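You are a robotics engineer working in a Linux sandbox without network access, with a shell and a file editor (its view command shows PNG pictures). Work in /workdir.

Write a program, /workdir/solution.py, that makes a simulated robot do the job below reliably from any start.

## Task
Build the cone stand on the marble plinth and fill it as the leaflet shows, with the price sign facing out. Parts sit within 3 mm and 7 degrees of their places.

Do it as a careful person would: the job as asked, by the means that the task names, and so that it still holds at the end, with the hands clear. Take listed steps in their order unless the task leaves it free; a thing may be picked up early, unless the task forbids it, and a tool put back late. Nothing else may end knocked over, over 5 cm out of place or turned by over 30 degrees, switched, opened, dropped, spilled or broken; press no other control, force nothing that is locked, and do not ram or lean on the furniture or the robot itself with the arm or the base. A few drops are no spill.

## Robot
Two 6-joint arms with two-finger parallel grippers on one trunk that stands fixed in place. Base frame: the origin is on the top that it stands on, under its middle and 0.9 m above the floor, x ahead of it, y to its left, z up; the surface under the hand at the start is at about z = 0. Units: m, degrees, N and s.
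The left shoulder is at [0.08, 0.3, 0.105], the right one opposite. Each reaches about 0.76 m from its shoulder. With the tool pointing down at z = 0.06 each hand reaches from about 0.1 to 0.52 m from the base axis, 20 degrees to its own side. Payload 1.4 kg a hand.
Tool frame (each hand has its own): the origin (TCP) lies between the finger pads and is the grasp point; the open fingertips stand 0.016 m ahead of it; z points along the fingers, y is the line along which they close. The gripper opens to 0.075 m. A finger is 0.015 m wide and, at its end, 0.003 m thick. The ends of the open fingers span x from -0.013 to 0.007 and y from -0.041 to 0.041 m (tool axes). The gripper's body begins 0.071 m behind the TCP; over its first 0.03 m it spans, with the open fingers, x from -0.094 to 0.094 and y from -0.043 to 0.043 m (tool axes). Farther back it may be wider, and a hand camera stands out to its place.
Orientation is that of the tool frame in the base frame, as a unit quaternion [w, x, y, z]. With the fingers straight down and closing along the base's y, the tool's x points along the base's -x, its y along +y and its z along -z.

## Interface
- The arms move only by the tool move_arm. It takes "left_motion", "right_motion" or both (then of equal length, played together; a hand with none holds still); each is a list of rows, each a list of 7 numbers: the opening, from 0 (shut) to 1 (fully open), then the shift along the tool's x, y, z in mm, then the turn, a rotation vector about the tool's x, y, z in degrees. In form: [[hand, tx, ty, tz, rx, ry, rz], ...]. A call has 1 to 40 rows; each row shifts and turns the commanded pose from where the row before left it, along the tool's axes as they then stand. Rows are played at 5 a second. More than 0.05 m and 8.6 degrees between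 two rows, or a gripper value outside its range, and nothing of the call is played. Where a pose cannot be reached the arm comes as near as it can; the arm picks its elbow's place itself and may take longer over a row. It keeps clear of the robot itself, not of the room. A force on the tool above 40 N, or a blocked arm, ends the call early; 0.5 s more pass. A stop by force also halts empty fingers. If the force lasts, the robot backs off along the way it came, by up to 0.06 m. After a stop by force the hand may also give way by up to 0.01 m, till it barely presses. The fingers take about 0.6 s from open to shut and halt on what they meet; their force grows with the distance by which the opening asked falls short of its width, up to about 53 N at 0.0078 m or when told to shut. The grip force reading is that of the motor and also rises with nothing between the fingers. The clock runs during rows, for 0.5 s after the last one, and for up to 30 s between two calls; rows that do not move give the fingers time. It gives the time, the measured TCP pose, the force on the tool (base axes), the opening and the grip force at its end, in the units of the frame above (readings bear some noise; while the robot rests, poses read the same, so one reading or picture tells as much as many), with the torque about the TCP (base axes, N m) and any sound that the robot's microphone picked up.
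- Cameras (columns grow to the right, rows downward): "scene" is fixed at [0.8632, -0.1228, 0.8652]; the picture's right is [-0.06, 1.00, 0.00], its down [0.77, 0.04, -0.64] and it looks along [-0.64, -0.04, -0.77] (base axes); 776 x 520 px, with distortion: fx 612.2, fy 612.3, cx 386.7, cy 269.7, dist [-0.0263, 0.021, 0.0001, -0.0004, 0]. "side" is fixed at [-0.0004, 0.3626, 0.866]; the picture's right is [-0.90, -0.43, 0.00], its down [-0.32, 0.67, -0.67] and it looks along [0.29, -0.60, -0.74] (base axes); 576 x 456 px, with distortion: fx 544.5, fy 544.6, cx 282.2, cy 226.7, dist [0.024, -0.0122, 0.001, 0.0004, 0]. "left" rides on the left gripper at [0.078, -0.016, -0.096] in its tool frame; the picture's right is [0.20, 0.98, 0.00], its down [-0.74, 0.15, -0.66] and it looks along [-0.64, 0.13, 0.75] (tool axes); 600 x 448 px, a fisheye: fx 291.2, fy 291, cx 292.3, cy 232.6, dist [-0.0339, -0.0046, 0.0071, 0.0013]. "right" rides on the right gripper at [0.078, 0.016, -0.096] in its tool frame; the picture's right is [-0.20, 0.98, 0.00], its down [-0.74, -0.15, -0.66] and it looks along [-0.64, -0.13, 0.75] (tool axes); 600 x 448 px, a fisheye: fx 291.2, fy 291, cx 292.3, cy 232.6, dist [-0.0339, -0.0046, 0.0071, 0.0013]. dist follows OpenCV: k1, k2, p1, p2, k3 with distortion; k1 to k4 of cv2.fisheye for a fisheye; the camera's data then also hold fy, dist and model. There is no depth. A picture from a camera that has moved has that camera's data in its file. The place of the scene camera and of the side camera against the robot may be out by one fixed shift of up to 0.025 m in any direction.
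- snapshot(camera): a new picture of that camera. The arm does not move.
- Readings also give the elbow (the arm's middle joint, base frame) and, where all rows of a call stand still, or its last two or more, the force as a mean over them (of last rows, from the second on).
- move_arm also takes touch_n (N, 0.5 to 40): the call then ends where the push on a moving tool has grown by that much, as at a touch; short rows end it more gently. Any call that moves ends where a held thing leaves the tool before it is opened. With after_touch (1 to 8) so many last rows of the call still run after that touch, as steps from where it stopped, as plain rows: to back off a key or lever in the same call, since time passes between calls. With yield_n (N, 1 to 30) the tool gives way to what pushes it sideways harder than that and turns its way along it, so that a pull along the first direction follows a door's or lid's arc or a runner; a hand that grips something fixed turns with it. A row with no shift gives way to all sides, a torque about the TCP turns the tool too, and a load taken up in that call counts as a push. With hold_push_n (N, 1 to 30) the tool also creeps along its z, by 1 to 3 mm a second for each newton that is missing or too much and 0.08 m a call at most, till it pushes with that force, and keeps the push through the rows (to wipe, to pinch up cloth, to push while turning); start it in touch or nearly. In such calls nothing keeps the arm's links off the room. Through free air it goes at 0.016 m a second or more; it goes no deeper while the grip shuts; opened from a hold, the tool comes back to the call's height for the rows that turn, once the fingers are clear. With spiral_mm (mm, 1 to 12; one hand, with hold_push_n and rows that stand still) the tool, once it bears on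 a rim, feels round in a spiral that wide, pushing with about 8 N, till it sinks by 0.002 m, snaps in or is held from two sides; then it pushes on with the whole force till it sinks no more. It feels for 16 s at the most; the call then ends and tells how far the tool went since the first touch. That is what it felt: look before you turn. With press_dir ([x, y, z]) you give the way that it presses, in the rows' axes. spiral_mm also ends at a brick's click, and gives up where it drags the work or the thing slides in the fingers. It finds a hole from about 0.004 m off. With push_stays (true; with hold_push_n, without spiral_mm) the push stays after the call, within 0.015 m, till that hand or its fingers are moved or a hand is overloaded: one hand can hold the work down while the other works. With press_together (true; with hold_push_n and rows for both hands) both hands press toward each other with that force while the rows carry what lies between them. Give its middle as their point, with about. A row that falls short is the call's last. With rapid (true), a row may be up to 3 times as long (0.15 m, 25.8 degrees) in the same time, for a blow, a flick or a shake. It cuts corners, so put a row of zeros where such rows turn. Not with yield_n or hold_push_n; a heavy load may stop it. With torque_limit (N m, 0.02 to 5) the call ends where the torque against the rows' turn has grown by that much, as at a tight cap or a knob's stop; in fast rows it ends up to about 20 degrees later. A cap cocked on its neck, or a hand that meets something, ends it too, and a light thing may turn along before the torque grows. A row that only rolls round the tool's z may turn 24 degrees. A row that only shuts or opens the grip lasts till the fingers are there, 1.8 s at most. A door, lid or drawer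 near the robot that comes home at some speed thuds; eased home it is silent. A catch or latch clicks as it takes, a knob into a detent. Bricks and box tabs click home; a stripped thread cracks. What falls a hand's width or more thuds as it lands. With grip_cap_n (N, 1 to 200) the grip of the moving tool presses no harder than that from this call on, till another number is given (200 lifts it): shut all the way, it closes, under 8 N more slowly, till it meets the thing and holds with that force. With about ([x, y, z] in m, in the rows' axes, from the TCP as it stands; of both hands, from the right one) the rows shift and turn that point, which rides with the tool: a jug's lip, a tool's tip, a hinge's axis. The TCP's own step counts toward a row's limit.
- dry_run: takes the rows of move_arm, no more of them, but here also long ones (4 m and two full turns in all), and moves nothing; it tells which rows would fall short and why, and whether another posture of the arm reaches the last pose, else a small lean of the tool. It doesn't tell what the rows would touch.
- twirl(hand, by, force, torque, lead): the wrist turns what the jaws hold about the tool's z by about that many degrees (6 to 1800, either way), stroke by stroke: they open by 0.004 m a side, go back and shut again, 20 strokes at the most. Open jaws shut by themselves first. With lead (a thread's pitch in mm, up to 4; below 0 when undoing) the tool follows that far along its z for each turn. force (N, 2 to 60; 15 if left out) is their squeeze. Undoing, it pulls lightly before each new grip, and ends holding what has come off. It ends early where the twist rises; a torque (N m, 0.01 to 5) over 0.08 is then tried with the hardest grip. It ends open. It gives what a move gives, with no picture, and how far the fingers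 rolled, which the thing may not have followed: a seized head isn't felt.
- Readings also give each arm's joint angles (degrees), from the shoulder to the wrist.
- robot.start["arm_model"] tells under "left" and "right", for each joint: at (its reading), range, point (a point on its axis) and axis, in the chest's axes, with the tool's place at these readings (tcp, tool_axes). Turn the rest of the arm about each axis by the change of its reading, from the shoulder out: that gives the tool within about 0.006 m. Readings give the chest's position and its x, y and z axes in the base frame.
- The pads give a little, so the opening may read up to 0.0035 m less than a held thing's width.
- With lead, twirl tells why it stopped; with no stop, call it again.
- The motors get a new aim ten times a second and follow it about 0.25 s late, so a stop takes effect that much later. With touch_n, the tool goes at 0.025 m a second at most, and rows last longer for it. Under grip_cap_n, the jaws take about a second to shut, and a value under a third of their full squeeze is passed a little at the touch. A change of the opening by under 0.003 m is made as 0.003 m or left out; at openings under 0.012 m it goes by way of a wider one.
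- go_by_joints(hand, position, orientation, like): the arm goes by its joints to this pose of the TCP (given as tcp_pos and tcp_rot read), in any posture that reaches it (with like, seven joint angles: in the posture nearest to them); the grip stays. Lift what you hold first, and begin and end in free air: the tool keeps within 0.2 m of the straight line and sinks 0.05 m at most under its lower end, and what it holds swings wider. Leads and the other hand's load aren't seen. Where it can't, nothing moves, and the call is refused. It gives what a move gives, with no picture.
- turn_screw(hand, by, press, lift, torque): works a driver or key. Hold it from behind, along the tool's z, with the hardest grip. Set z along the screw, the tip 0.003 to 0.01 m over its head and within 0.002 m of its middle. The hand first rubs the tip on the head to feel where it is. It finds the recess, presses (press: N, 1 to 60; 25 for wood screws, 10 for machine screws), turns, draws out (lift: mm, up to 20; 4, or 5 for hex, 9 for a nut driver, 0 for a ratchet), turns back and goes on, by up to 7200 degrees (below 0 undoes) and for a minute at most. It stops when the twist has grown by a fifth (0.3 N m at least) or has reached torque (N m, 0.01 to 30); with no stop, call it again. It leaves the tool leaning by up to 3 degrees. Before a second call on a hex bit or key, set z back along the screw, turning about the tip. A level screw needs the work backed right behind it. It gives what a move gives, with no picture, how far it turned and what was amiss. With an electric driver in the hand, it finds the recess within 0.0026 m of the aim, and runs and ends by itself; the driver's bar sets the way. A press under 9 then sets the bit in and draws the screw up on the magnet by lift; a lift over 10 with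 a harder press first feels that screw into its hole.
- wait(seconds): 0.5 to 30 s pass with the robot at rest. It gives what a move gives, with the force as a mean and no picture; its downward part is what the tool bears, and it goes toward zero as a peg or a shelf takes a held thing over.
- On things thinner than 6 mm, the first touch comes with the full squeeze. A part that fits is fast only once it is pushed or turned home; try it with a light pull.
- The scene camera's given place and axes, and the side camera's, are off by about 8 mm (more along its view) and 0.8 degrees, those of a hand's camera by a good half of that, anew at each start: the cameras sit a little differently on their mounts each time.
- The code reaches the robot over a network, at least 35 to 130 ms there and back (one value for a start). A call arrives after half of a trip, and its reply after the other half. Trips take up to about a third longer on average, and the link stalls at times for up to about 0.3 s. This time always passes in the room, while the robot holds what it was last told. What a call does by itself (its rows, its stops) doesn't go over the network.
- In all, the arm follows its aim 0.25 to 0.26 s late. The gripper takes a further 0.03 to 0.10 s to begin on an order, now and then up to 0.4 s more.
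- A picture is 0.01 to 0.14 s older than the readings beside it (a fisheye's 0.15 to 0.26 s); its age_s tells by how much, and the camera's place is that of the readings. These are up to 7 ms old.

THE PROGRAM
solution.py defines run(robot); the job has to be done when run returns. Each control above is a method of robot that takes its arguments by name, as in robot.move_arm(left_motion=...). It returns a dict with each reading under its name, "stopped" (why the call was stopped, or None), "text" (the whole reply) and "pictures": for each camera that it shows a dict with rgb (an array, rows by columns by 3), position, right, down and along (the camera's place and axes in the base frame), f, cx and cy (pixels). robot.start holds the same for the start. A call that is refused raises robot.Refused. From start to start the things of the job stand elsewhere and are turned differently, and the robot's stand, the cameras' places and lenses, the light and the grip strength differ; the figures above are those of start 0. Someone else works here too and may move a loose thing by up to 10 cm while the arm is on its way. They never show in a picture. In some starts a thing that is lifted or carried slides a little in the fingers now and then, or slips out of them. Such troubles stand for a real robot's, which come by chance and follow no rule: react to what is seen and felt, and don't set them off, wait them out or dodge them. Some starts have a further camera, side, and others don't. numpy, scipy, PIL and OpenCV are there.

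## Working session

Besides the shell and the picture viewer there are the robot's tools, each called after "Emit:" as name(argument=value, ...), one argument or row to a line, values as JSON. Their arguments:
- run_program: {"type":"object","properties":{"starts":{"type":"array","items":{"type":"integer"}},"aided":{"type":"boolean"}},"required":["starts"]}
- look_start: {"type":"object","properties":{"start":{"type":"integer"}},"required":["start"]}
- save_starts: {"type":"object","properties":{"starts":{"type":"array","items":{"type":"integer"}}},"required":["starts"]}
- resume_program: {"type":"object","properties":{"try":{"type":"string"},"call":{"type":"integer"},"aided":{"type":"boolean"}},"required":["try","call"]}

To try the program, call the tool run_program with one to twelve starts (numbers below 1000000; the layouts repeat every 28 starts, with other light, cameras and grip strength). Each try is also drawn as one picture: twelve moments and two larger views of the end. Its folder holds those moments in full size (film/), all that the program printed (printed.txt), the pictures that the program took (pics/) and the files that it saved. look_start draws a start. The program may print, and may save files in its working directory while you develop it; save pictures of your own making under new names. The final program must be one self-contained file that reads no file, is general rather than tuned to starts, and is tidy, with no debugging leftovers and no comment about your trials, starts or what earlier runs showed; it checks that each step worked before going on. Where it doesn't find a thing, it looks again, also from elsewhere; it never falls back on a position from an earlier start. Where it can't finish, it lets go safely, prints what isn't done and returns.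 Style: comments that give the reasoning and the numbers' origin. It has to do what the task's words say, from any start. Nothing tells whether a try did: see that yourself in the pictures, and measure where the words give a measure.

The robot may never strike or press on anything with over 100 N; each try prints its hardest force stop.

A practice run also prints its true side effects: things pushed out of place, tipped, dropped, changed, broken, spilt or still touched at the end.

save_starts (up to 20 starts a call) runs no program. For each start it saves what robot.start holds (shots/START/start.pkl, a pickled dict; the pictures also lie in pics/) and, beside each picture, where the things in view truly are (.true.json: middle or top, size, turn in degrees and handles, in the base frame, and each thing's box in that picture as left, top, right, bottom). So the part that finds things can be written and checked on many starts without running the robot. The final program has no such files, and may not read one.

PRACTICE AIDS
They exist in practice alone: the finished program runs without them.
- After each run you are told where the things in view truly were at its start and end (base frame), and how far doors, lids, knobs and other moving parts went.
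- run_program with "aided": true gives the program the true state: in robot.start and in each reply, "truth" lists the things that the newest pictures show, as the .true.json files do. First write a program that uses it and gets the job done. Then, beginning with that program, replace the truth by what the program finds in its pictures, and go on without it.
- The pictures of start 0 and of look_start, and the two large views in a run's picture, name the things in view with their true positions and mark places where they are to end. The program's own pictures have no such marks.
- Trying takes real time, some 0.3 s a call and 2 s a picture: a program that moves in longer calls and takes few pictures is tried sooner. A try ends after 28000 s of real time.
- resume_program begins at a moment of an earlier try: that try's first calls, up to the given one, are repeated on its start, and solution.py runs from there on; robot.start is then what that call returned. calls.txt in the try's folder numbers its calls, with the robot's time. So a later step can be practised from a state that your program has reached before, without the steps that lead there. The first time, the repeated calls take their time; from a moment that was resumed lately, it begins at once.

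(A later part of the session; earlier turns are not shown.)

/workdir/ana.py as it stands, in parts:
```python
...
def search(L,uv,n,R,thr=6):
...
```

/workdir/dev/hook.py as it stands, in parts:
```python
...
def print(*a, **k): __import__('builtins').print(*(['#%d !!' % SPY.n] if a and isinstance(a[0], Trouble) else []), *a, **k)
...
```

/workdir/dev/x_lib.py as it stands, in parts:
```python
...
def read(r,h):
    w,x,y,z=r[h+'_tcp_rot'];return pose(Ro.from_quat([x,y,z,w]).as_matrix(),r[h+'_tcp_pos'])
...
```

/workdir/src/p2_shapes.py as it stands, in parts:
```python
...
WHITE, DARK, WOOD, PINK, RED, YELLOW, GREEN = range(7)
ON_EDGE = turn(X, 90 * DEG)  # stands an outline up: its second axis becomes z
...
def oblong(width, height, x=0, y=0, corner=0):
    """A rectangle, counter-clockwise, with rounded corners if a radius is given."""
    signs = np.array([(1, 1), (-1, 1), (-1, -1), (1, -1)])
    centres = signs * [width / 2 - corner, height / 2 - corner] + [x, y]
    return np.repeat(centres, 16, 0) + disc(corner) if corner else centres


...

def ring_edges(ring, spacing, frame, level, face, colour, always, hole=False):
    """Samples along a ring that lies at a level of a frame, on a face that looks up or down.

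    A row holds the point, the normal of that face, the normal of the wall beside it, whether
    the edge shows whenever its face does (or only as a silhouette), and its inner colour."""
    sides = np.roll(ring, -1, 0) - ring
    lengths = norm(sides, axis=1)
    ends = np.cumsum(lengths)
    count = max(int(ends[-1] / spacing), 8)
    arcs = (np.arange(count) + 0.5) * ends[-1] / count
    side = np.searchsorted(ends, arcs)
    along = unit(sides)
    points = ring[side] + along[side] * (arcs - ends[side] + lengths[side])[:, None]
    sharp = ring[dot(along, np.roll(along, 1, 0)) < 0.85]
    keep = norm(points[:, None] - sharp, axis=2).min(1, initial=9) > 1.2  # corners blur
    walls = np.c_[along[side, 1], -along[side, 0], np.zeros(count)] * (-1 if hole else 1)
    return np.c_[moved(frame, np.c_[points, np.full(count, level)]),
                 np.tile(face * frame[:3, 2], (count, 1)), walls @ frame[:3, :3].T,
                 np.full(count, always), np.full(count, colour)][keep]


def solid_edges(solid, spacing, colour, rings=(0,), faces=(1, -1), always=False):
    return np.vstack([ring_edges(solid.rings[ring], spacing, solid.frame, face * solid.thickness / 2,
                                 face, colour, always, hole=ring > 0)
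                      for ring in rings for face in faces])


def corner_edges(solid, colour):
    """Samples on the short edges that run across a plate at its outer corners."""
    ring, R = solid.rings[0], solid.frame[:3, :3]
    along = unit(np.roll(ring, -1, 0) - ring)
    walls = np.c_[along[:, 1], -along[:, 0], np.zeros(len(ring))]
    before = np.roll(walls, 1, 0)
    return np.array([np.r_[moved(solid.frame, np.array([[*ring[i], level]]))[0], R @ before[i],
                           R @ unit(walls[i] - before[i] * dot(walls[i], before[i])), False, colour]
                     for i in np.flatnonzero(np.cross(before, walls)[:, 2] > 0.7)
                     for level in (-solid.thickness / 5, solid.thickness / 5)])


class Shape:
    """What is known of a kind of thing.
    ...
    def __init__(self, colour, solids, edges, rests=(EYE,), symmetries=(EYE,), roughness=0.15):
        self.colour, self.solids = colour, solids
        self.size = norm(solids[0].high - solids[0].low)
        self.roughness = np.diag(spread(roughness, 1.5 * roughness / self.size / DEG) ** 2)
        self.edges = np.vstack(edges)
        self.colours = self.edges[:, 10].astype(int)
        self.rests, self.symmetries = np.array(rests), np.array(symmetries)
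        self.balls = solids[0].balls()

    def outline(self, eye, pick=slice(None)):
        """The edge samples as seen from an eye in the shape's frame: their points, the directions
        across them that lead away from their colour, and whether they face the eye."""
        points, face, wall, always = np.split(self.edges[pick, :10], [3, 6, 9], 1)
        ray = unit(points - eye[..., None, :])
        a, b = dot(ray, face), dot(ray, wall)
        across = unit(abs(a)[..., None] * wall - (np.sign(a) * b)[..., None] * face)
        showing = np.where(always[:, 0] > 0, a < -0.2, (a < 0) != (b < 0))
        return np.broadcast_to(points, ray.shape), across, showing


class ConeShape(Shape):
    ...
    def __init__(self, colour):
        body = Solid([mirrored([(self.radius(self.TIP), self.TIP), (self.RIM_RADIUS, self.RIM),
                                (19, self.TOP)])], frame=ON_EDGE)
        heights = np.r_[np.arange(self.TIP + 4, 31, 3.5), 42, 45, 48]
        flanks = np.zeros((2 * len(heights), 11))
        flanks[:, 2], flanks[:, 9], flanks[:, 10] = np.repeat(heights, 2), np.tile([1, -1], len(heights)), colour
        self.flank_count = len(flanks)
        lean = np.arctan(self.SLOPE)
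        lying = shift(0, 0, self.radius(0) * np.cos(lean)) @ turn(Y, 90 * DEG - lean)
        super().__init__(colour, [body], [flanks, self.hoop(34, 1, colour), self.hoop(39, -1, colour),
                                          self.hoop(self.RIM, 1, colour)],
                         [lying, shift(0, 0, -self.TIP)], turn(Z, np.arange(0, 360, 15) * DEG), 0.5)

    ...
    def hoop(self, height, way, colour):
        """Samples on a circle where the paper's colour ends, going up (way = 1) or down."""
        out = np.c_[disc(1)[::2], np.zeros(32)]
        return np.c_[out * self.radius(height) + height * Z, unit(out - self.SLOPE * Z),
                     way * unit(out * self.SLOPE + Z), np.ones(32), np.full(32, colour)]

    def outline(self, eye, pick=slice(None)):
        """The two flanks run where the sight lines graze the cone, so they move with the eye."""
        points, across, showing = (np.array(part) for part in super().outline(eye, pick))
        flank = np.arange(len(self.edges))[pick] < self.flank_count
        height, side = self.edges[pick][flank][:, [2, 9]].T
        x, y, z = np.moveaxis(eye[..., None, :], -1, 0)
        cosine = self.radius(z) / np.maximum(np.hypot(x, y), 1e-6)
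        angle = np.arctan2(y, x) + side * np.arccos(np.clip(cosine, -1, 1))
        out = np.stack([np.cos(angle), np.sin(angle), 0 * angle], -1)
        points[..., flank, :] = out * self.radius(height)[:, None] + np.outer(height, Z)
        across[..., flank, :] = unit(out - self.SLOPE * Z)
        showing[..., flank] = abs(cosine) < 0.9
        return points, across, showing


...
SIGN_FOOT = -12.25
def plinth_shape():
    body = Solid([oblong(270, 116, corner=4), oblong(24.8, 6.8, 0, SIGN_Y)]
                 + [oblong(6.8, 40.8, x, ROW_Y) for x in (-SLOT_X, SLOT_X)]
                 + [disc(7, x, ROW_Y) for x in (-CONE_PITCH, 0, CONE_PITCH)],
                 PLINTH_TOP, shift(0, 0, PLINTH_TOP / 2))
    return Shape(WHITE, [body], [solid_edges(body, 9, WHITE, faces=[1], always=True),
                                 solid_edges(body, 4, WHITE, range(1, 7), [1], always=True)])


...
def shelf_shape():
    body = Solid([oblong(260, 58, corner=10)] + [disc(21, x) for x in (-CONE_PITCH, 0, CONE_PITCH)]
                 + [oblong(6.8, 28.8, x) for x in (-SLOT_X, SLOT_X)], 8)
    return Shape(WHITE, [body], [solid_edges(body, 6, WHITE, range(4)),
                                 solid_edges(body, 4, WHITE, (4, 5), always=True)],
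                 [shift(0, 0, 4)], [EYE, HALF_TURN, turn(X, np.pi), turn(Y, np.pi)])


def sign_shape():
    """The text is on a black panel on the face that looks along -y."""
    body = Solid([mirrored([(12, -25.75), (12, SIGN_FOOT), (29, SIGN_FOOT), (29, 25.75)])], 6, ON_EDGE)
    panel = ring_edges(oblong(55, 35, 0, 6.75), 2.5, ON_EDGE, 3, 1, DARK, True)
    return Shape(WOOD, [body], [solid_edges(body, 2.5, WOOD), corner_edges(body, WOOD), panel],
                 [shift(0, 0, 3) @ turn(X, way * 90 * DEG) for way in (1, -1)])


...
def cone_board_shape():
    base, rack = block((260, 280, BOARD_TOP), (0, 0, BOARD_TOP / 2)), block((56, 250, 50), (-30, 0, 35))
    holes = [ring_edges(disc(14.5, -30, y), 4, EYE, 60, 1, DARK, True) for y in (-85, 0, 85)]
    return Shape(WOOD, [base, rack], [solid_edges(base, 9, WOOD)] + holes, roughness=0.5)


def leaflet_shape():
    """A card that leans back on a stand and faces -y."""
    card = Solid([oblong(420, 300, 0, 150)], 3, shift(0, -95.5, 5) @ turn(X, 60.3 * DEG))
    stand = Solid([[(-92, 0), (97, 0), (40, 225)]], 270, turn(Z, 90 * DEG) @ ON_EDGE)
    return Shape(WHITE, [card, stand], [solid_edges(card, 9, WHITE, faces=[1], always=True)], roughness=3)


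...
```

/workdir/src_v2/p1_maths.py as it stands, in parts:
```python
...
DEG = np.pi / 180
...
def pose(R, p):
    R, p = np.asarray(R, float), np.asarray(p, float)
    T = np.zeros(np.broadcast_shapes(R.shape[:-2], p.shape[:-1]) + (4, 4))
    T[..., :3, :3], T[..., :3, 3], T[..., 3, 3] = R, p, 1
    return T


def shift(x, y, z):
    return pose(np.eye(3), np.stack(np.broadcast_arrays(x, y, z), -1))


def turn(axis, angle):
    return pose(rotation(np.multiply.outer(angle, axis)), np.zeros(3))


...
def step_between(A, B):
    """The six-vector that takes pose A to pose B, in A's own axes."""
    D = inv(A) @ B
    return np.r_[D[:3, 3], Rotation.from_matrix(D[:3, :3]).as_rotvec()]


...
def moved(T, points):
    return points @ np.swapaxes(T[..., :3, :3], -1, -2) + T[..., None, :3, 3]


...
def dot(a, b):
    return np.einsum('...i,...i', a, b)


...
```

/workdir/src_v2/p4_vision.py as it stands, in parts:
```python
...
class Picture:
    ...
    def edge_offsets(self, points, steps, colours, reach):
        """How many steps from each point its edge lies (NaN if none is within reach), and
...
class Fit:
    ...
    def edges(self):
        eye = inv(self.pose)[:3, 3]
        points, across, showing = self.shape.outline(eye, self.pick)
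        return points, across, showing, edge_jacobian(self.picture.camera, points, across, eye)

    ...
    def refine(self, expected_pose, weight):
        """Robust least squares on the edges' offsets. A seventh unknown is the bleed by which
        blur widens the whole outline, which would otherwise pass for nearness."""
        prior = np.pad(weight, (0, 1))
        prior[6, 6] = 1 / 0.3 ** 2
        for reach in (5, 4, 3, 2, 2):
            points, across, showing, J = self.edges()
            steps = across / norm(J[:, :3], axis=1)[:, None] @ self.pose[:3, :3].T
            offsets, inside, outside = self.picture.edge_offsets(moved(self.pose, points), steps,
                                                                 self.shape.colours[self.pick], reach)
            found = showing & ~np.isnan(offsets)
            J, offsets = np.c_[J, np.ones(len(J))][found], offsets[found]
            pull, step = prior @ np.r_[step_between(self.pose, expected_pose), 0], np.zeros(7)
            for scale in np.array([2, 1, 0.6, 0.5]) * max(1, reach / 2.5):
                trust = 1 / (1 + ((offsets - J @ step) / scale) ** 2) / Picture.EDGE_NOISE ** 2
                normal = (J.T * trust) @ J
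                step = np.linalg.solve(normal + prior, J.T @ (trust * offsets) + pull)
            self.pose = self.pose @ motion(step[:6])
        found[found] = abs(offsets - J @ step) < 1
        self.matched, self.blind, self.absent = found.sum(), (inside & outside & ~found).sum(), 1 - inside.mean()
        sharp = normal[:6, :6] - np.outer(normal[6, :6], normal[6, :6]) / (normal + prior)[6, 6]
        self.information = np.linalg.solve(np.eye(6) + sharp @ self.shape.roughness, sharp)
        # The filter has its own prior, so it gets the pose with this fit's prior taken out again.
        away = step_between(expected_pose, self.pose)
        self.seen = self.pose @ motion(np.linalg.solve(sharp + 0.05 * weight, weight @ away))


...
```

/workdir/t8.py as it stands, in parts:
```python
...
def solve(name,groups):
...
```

View /workdir/v/m.png

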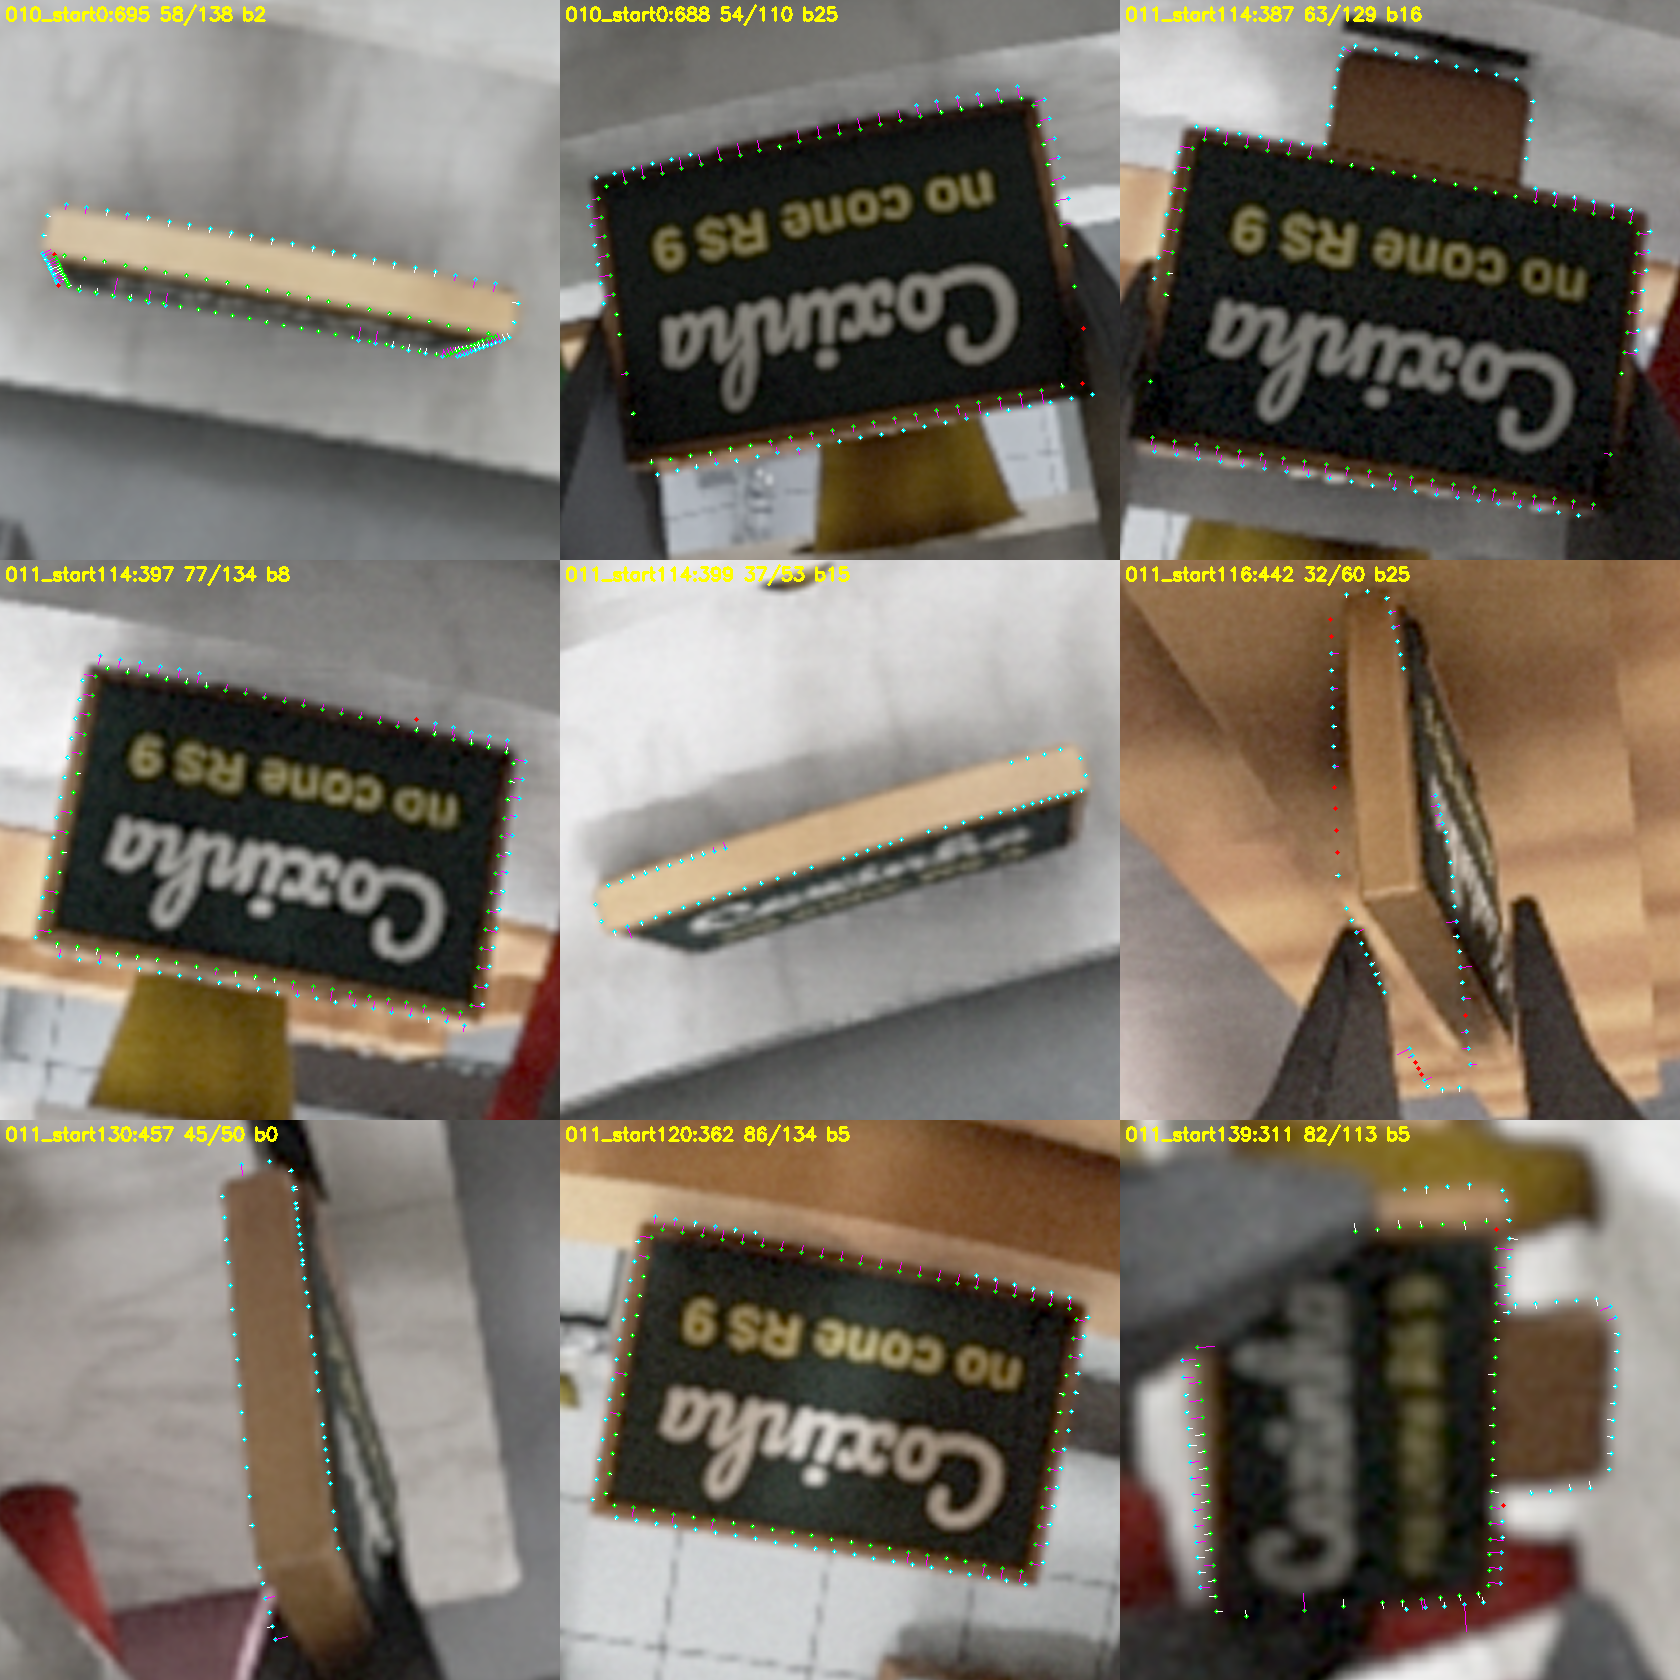

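```bash
cd /workdir; export OMP_NUM_THREADS=1 OPENBLAS_NUM_THREADS=1; cat > ed.py <<'E'
def edit(name,*pairs):
    import glob
    p=glob.glob('/workdir/src/%s*.py'%name)[0] if len(name)==2 else name;s=open(p).read()
    for a,b in zip(pairs[::2],pairs[1::2]):
        assert s.count(a)==1,(s.count(a),a)
        s=s.replace(a,b)
    open(p,'w').write(s)
E
python - <<'E'
from ed import edit
edit('p2',
'''def ring_edges(ring, spacing, frame, level, face, colour, always, hole=False):''',
'''# When an edge shows: as part of the silhouette; whenever its face does; the same, even at a
# glancing angle; or as the silhouette of its wall alone, while the face is turned away.
SILHOUETTE, WITH_FACE, EVEN_GLANCING, WITHOUT_FACE = range(4)


def ring_edges(ring, spacing, frame, level, face, colour, when, hole=False):''',
'''    A row holds the point, the normal of that face, the normal of the wall beside it, whether
    the edge shows whenever its face does (or only as a silhouette), and its inner colour."""''',
'''    A row holds the point, the normal of that face, the normal of the wall beside it, when the
    edge shows, and its inner colour."""''',
"np.full(count, always)","np.full(count, when)",
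"faces=(1, -1), always=False):","faces=(1, -1), when=SILHOUETTE):",
"face, colour, always, hole=ring > 0)","face, colour, when, hole=ring > 0)",
"before[i]))), False, colour]" if False else "dot(walls[i], before[i])), False, colour]","dot(walls[i], before[i])), SILHOUETTE, colour]",
'''        self.colours = self.edges[:, 10].astype(int)
''','''        self.when, self.colours = self.edges[:, 9:].T.astype(int)
        # An edge that runs away from the eye is short in the picture, so fewer of its samples count.
        self.dither = np.arange(len(self.edges)) * 0.618 % 1 * 0.7
''',
'''        points, face, wall, always = np.split(self.edges[pick, :10], [3, 6, 9], 1)''','''        points, face, wall = np.split(self.edges[pick, :9], 3, 1)''',
'''        showing = np.where(always[:, 0] > 0, a < -0.2, (a < 0) != (b < 0))
        return np.broadcast_to(points, ray.shape), across, showing
''','''        showing = np.choose(self.when[pick], [(a < 0) != (b < 0), a < -0.2, a < -0.06, (a > -0.06) & (b < 0)])
        return np.broadcast_to(points, ray.shape), across, showing & (np.hypot(a, b) > self.dither[pick])
''',
'''        flanks[:, 2], flanks[:, 9], flanks[:, 10] = np.repeat(heights, 2), np.tile([1, -1], len(heights)), colour
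''','''        flanks[:, 2], flanks[:, 1], flanks[:, 10] = np.repeat(heights, 2), np.tile([1, -1], len(heights)), colour
''',
"height, side = self.edges[pick][flank][:, [2, 9]].T","side, height = self.edges[pick][flank][:, 1:3].T",
"np.ones(32), np.full(32, colour)]","np.full(32, WITH_FACE), np.full(32, colour)]",
"faces=[1], always=True),\n                                 solid_edges(body, 4, WHITE, range(1, 7), [1], always=True)","faces=[1], when=WITH_FACE),\n                                 solid_edges(body, 4, WHITE, range(1, 7), [1], WITH_FACE)",
"(4, 5), always=True)","(4, 5), when=WITH_FACE)",
"60, 1, DARK, True)","60, 1, DARK, WITH_FACE)",
"faces=[1], always=True)], roughness=3","faces=[1], when=WITH_FACE)], roughness=3",
'''    """The text is on a black panel on the face that looks along -y."""''',
'''    """The text is on a black panel on the face that looks along -y. The panel's wooden frame is
    1.5 mm wide and looks black too in shade, so the middle of the frame serves as its edge."""''',
'''    panel = ring_edges(oblong(55, 35, 0, 6.75), 2.5, ON_EDGE, 3, 1, DARK, True)
    return Shape(WOOD, [body], [solid_edges(body, 2.5, WOOD), corner_edges(body, WOOD), panel],
                 [shift(0, 0, 3) @ turn(X, way * 90 * DEG) for way in (1, -1)])
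''','''    wood = solid_edges(body, 2.2, WOOD)
    wood[(wood[:, 1] < 0) & (wood[:, 2] > SIGN_FOOT - 0.1), 9] = WITHOUT_FACE
    panel = ring_edges(oblong(56.5, 36.5, 0, 6.75), 2.2, ON_EDGE, 3, 1, DARK, EVEN_GLANCING)
    return Shape(WOOD, [body], [wood, corner_edges(body, WOOD), panel],
                 [shift(0, 0, 3) @ turn(X, way * 90 * DEG) for way in (1, -1)], roughness=0.25)
''')
edit('p4',
'''        """Robust least squares on the edges' offsets. A seventh unknown is the bleed by which
        blur widens the whole outline, which would otherwise pass for nearness."""
        prior = np.pad(weight, (0, 1))
        prior[6, 6] = 1 / 0.3 ** 2
''','''        """Robust least squares on the edges' offsets. Two more unknowns widen the whole outline,
        which would otherwise pass for nearness: blur, by about 0.3 px, and the shade round a dark
        patch, by about 0.6 mm."""
        prior = np.eye(8)
        prior[:6, :6] = weight
''',
'''            steps = across / norm(J[:, :3], axis=1)[:, None] @ self.pose[:3, :3].T
            offsets, inside, outside = self.picture.edge_offsets(moved(self.pose, points), steps,
                                                                 self.shape.colours[self.pick], reach)
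            found = showing & ~np.isnan(offsets)
            J, offsets = np.c_[J, np.ones(len(J))][found], offsets[found]
            pull, step = prior @ np.r_[step_between(self.pose, expected_pose), 0], np.zeros(7)
''','''            px_per_mm, colours = norm(J[:, :3], axis=1), self.shape.colours[self.pick]
            steps = across / px_per_mm[:, None] @ self.pose[:3, :3].T
            offsets, inside, outside = self.picture.edge_offsets(moved(self.pose, points), steps, colours, reach)
            found = showing & ~np.isnan(offsets)
            shade = 0.6 * px_per_mm * (colours == DARK) * dot(across, self.shape.edges[self.pick, 6:9])
            J, offsets = np.c_[J, np.full(len(J), 0.3), shade][found], offsets[found]
            pull, step = prior @ np.r_[step_between(self.pose, expected_pose), 0, 0], np.zeros(8)
''',
"found[found] = abs(offsets - J @ step) < 1\n","found[found] = abs(offsets - J @ step) < np.hypot(1, J[:, 7])\n",
"np.outer(normal[6, :6], normal[6, :6]) / (normal + prior)[6, 6]","normal[:6, 6:] @ np.linalg.solve((normal + prior)[6:, 6:], normal[6:, :6])")
E
time python t18.py slab;python t19.py sign 010_start0:695 010_start0:688 011_start114:387 011_start114:397 011_start114:399 011_start116:442 011_start130:457 011_start120:362 011_start139:311
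```

```text
front 193 share pct [0.71, 0.79, 0.88, 0.93] exp 103.33333333333333 scatter px [0.19, 0.31, 0.88]
graze 61 share pct [0.74, 0.84, 0.9, 0.95] exp 107.0 scatter px [0.15, 0.23, 0.34]
edge 62 share pct [0.48, 0.6, 0.83, 0.88] exp 52.666666666666664 scatter px [0.5, 0.86, 2.36]
back 38 share pct [0.78, 0.85, 0.92, 0.96] exp 64.83333333333334 scatter px [0.29, 0.56, 1.68]
[('116', 448, np.float64(0.48)), ('130', 399, np.float64(0.5)), ('130', 410, np.float64(0.56)), ('116', 462, np.float64(0.6)), ('116', 445, np.float64(0.61)), ('130', 483, np.float64(0.65)), ('130', 413, np.float64(0.71)), ('rt0', 113, np.float64(0.71)), ('139', 318, np.float64(0.72)), ('116', 473, np.float64(0.74)), ('139', 307, np.float64(0.74)), ('125', 104, np.float64(0.74)), ('120', 516, np.float64(0.77)), ('139', 322, np.float64(0.77))]
real	1m36.323s
user	1m34.389s
sys	0m1.729s
```

View /workdir/v/m.png

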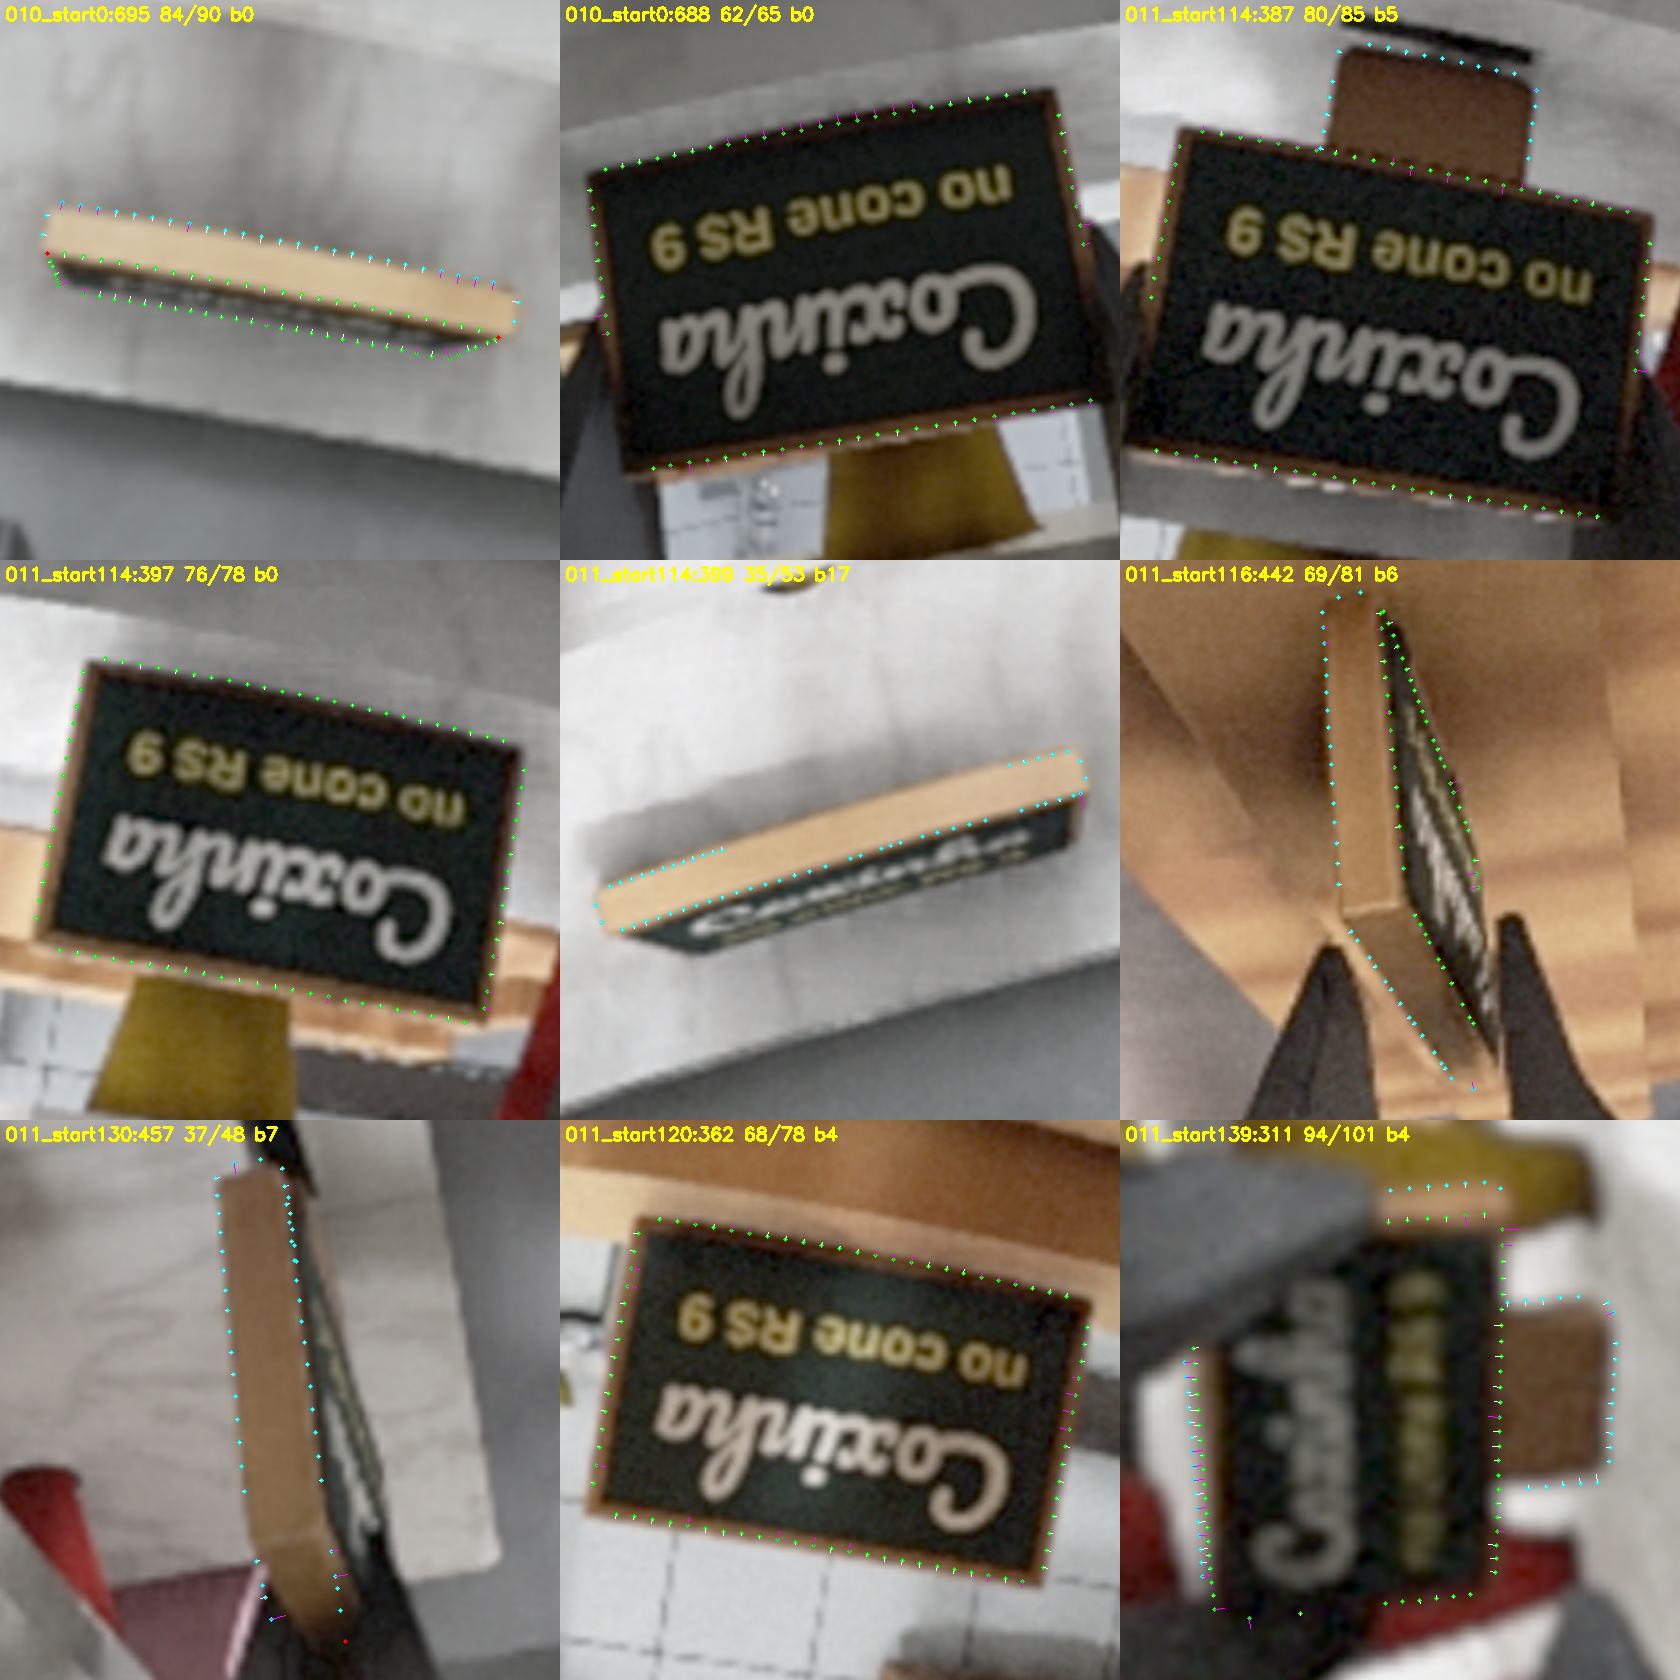

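```bash
cd /workdir; export OMP_NUM_THREADS=1 OPENBLAS_NUM_THREADS=1; python t19.py sign 011_start116:448 011_start116:462 011_start130:399 011_start130:410 011_start130:483 011_start139:318
```

```text
(no output)
```

View /workdir/v/m.png

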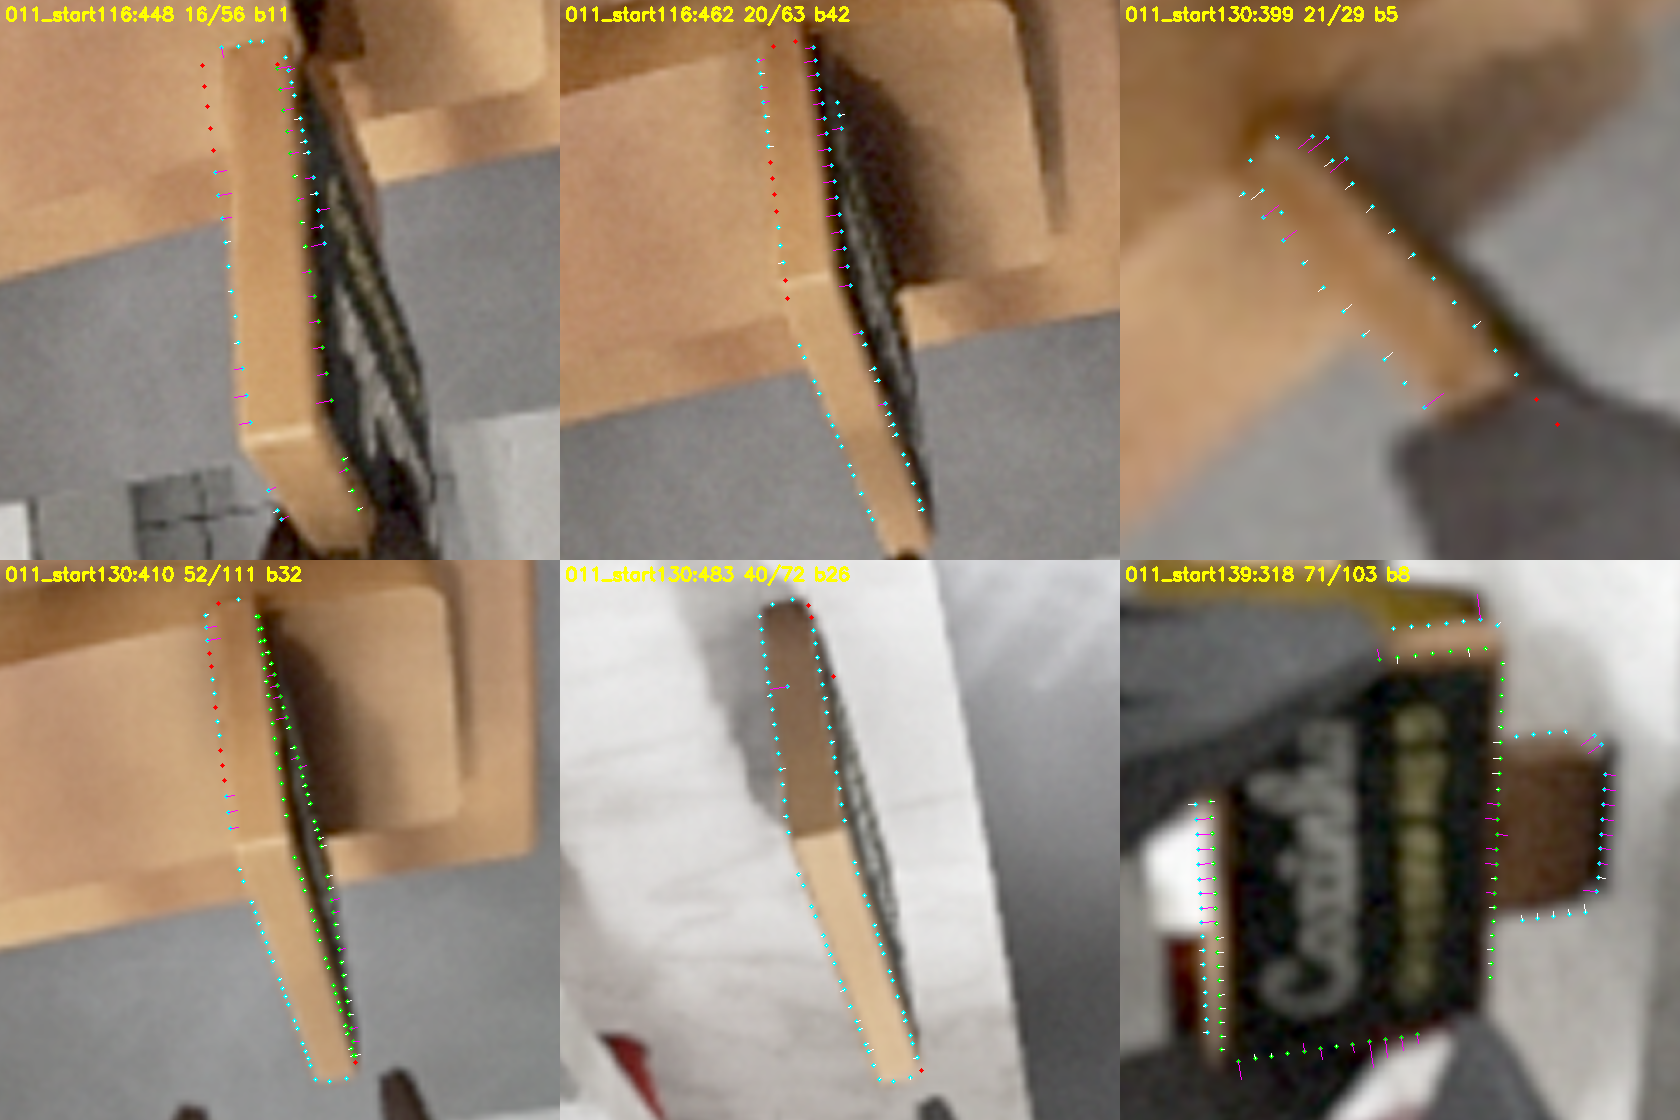

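```bash
cd /workdir; python - <<'E'
import re,glob
for f in sorted(glob.glob('runs/011*/printed.txt')):
    cur=None
    for l in open(f):
        if 'PLACE' in l or 'PICK' in l or 'sits' in l:
            if cur and 'cone' not in cur[0]: print(f[14:17],*cur)
            cur=[l.split('PLACE')[1][:14]] if 'PLACE' in l and 'goal' in l else None
        elif cur and 'WATCH' in l: cur.append('W')
        elif cur and ' at [' in l:
            sd=re.search(r'sd \[(.*?)\]',l)[1].split();z=float(re.search(r' at \[(.*?)\]',l)[1].split()[2])
            cur.append('%.0f(%s,%s)'%(z,sd[0],sd[1]))
E
```

```text
114  first upright 27(0.6,0.3) 29(0.6,0.3) 15(0.5,0.3) 17(0.5,0.2) 17(0.5,0.2) -2(0.6,0.3)
114  second uprigh 26(0.3,0.6) 30(0.3,0.5) 16(0.2,0.4) 12(0.3,0.5) W 24(1.1,0.7) 30(0.3,0.4) 30(0.3,0.3) 15(0.2,0.4) 15(0.2,0.3) 16(0.2,0.4) 16(0.2,0.3) 17(0.2,0.3) 18(0.2,0.3) -0(0.3,0.6) -0(0.3,0.3)
114  shelf goal [2 35(0.3,0.2) 35(0.3,0.2) 21(0.2,0.2) 23(0.2,0.2) 21(0.2,0.2) -0(0.3,0.2)
114  price sign go 26(0.5,1.2) W 27(0.4,0.5) 30(0.4,0.6) 30(0.4,0.5) 17(0.2,0.3) 17(0.2,0.3) -1(0.3,0.6) -1(0.3,0.6)
116  first upright 27(0.7,0.3) 28(0.6,0.2) 17(0.6,0.2) -0(0.7,0.3)
116  second uprigh 28(0.7,0.3) 28(0.6,0.2) 17(0.6,0.2) -0(0.7,0.3)
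116  shelf goal [  31(0.3,0.2) 35(0.2,0.2) 21(0.2,0.2) 21(0.2,0.2) 0(0.3,0.2)
116  price sign go 29(0.9,0.3) 29(0.8,0.3) 16(0.7,0.3) 10(0.8,0.3) W 28(0.5,1.1) 29(0.4,0.2) 29(0.3,0.2) 0(3.7,0.6) 0(3.7,0.6)
120  first upright 28(0.8,0.3) 29(0.7,0.3) 16(0.7,0.2) -0(0.8,0.3)
120  second uprigh 26(0.3,0.5) 27(0.2,0.4) 16(0.2,0.4) 17(0.2,0.4) -0(0.2,0.5)
120  shelf goal [2 34(0.3,0.2) 34(0.3,0.2) 21(0.3,0.2) 0(0.3,0.2)
125  first upright 28(0.7,0.3) 28(0.6,0.3) 17(0.6,0.3) -2(0.6,0.3)
125  second uprigh 29(0.8,0.3) 29(0.7,0.2) 16(0.7,0.2) 0(0.8,0.3)
125  shelf goal [  33(0.3,0.3) 34(0.3,0.2) 21(0.3,0.2) -0(0.3,0.2)
125  price sign go 30(1.,0.3) 28(0.9,0.3) 16(0.9,0.3) 11(1.,0.3) W 28(0.4,1.3) 30(0.4,0.2) 30(0.3,0.2) 17(0.4,0.2) 17(0.2,0.2) 4(0.7,0.2) 5(0.3,0.2)
130  second uprigh 31(0.6,0.3) 31(0.6,0.2) 17(0.6,0.2) 17(0.5,0.2) -1(0.6,0.3)
130  first upright 28(0.3,0.6) 29(0.2,0.5) 17(0.2,0.4) -0(0.3,0.6)
130  shelf goal [1 32(0.3,0.3) 34(0.3,0.2) 21(0.3,0.2) 0(0.3,0.2)
130  price sign go
130  price sign go
130  price sign go 31(1.1,0.2) 28(1.,0.2) 15(1.,0.2) 13(1.1,0.3) W 25(1.8,0.9) 33(2.1,0.2) 30(1.5,0.9) 20(2.,0.3) 17(1.5,0.9) 13(1.9,0.3) 11(1.5,0.9) 32(0.5,0.2) 32(0.4,0.2) 29(2.,0.2) 26(1.5,0.9) 34(4.3,0.3) 29(1.4,0.9) 18(5.6,0.6) 17(1.5,0.9) 17(0.4,0.2) 17(0.3,0.2) 16(0.3,0.2) 16(0.3,0.2) 8(2.,0.3) 5(1.5,1.)
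139  second uprigh 27(0.8,0.3) 28(0.8,0.2) 16(0.8,0.2) 1(0.8,0.3)
139  first upright 29(0.3,0.6) 29(0.2,0.5) 16(0.2,0.4) -1(0.3,0.6)
139  shelf goal [  33(0.3,0.2) 33(0.3,0.2) 22(0.3,0.2) 22(0.2,0.2) 0(0.3,0.2)
139  price sign go 30(0.6,1.2) W 31(0.5,0.7) 28(0.5,0.8) 29(1.7,2.6) 30(1.7,2.7) 30(1.2,1.8) 16(1.2,1.8) 16(1.,1.5) 16(1.,1.5) 16(0.9,1.4) 14(0.9,1.6) 14(0.8,1.3) 32(0.9,1.4) 32(0.8,1.2) 16(0.8,1.2) 16(0.7,1.1) 0(0.8,1.4) -0(0.8,1.2)
```

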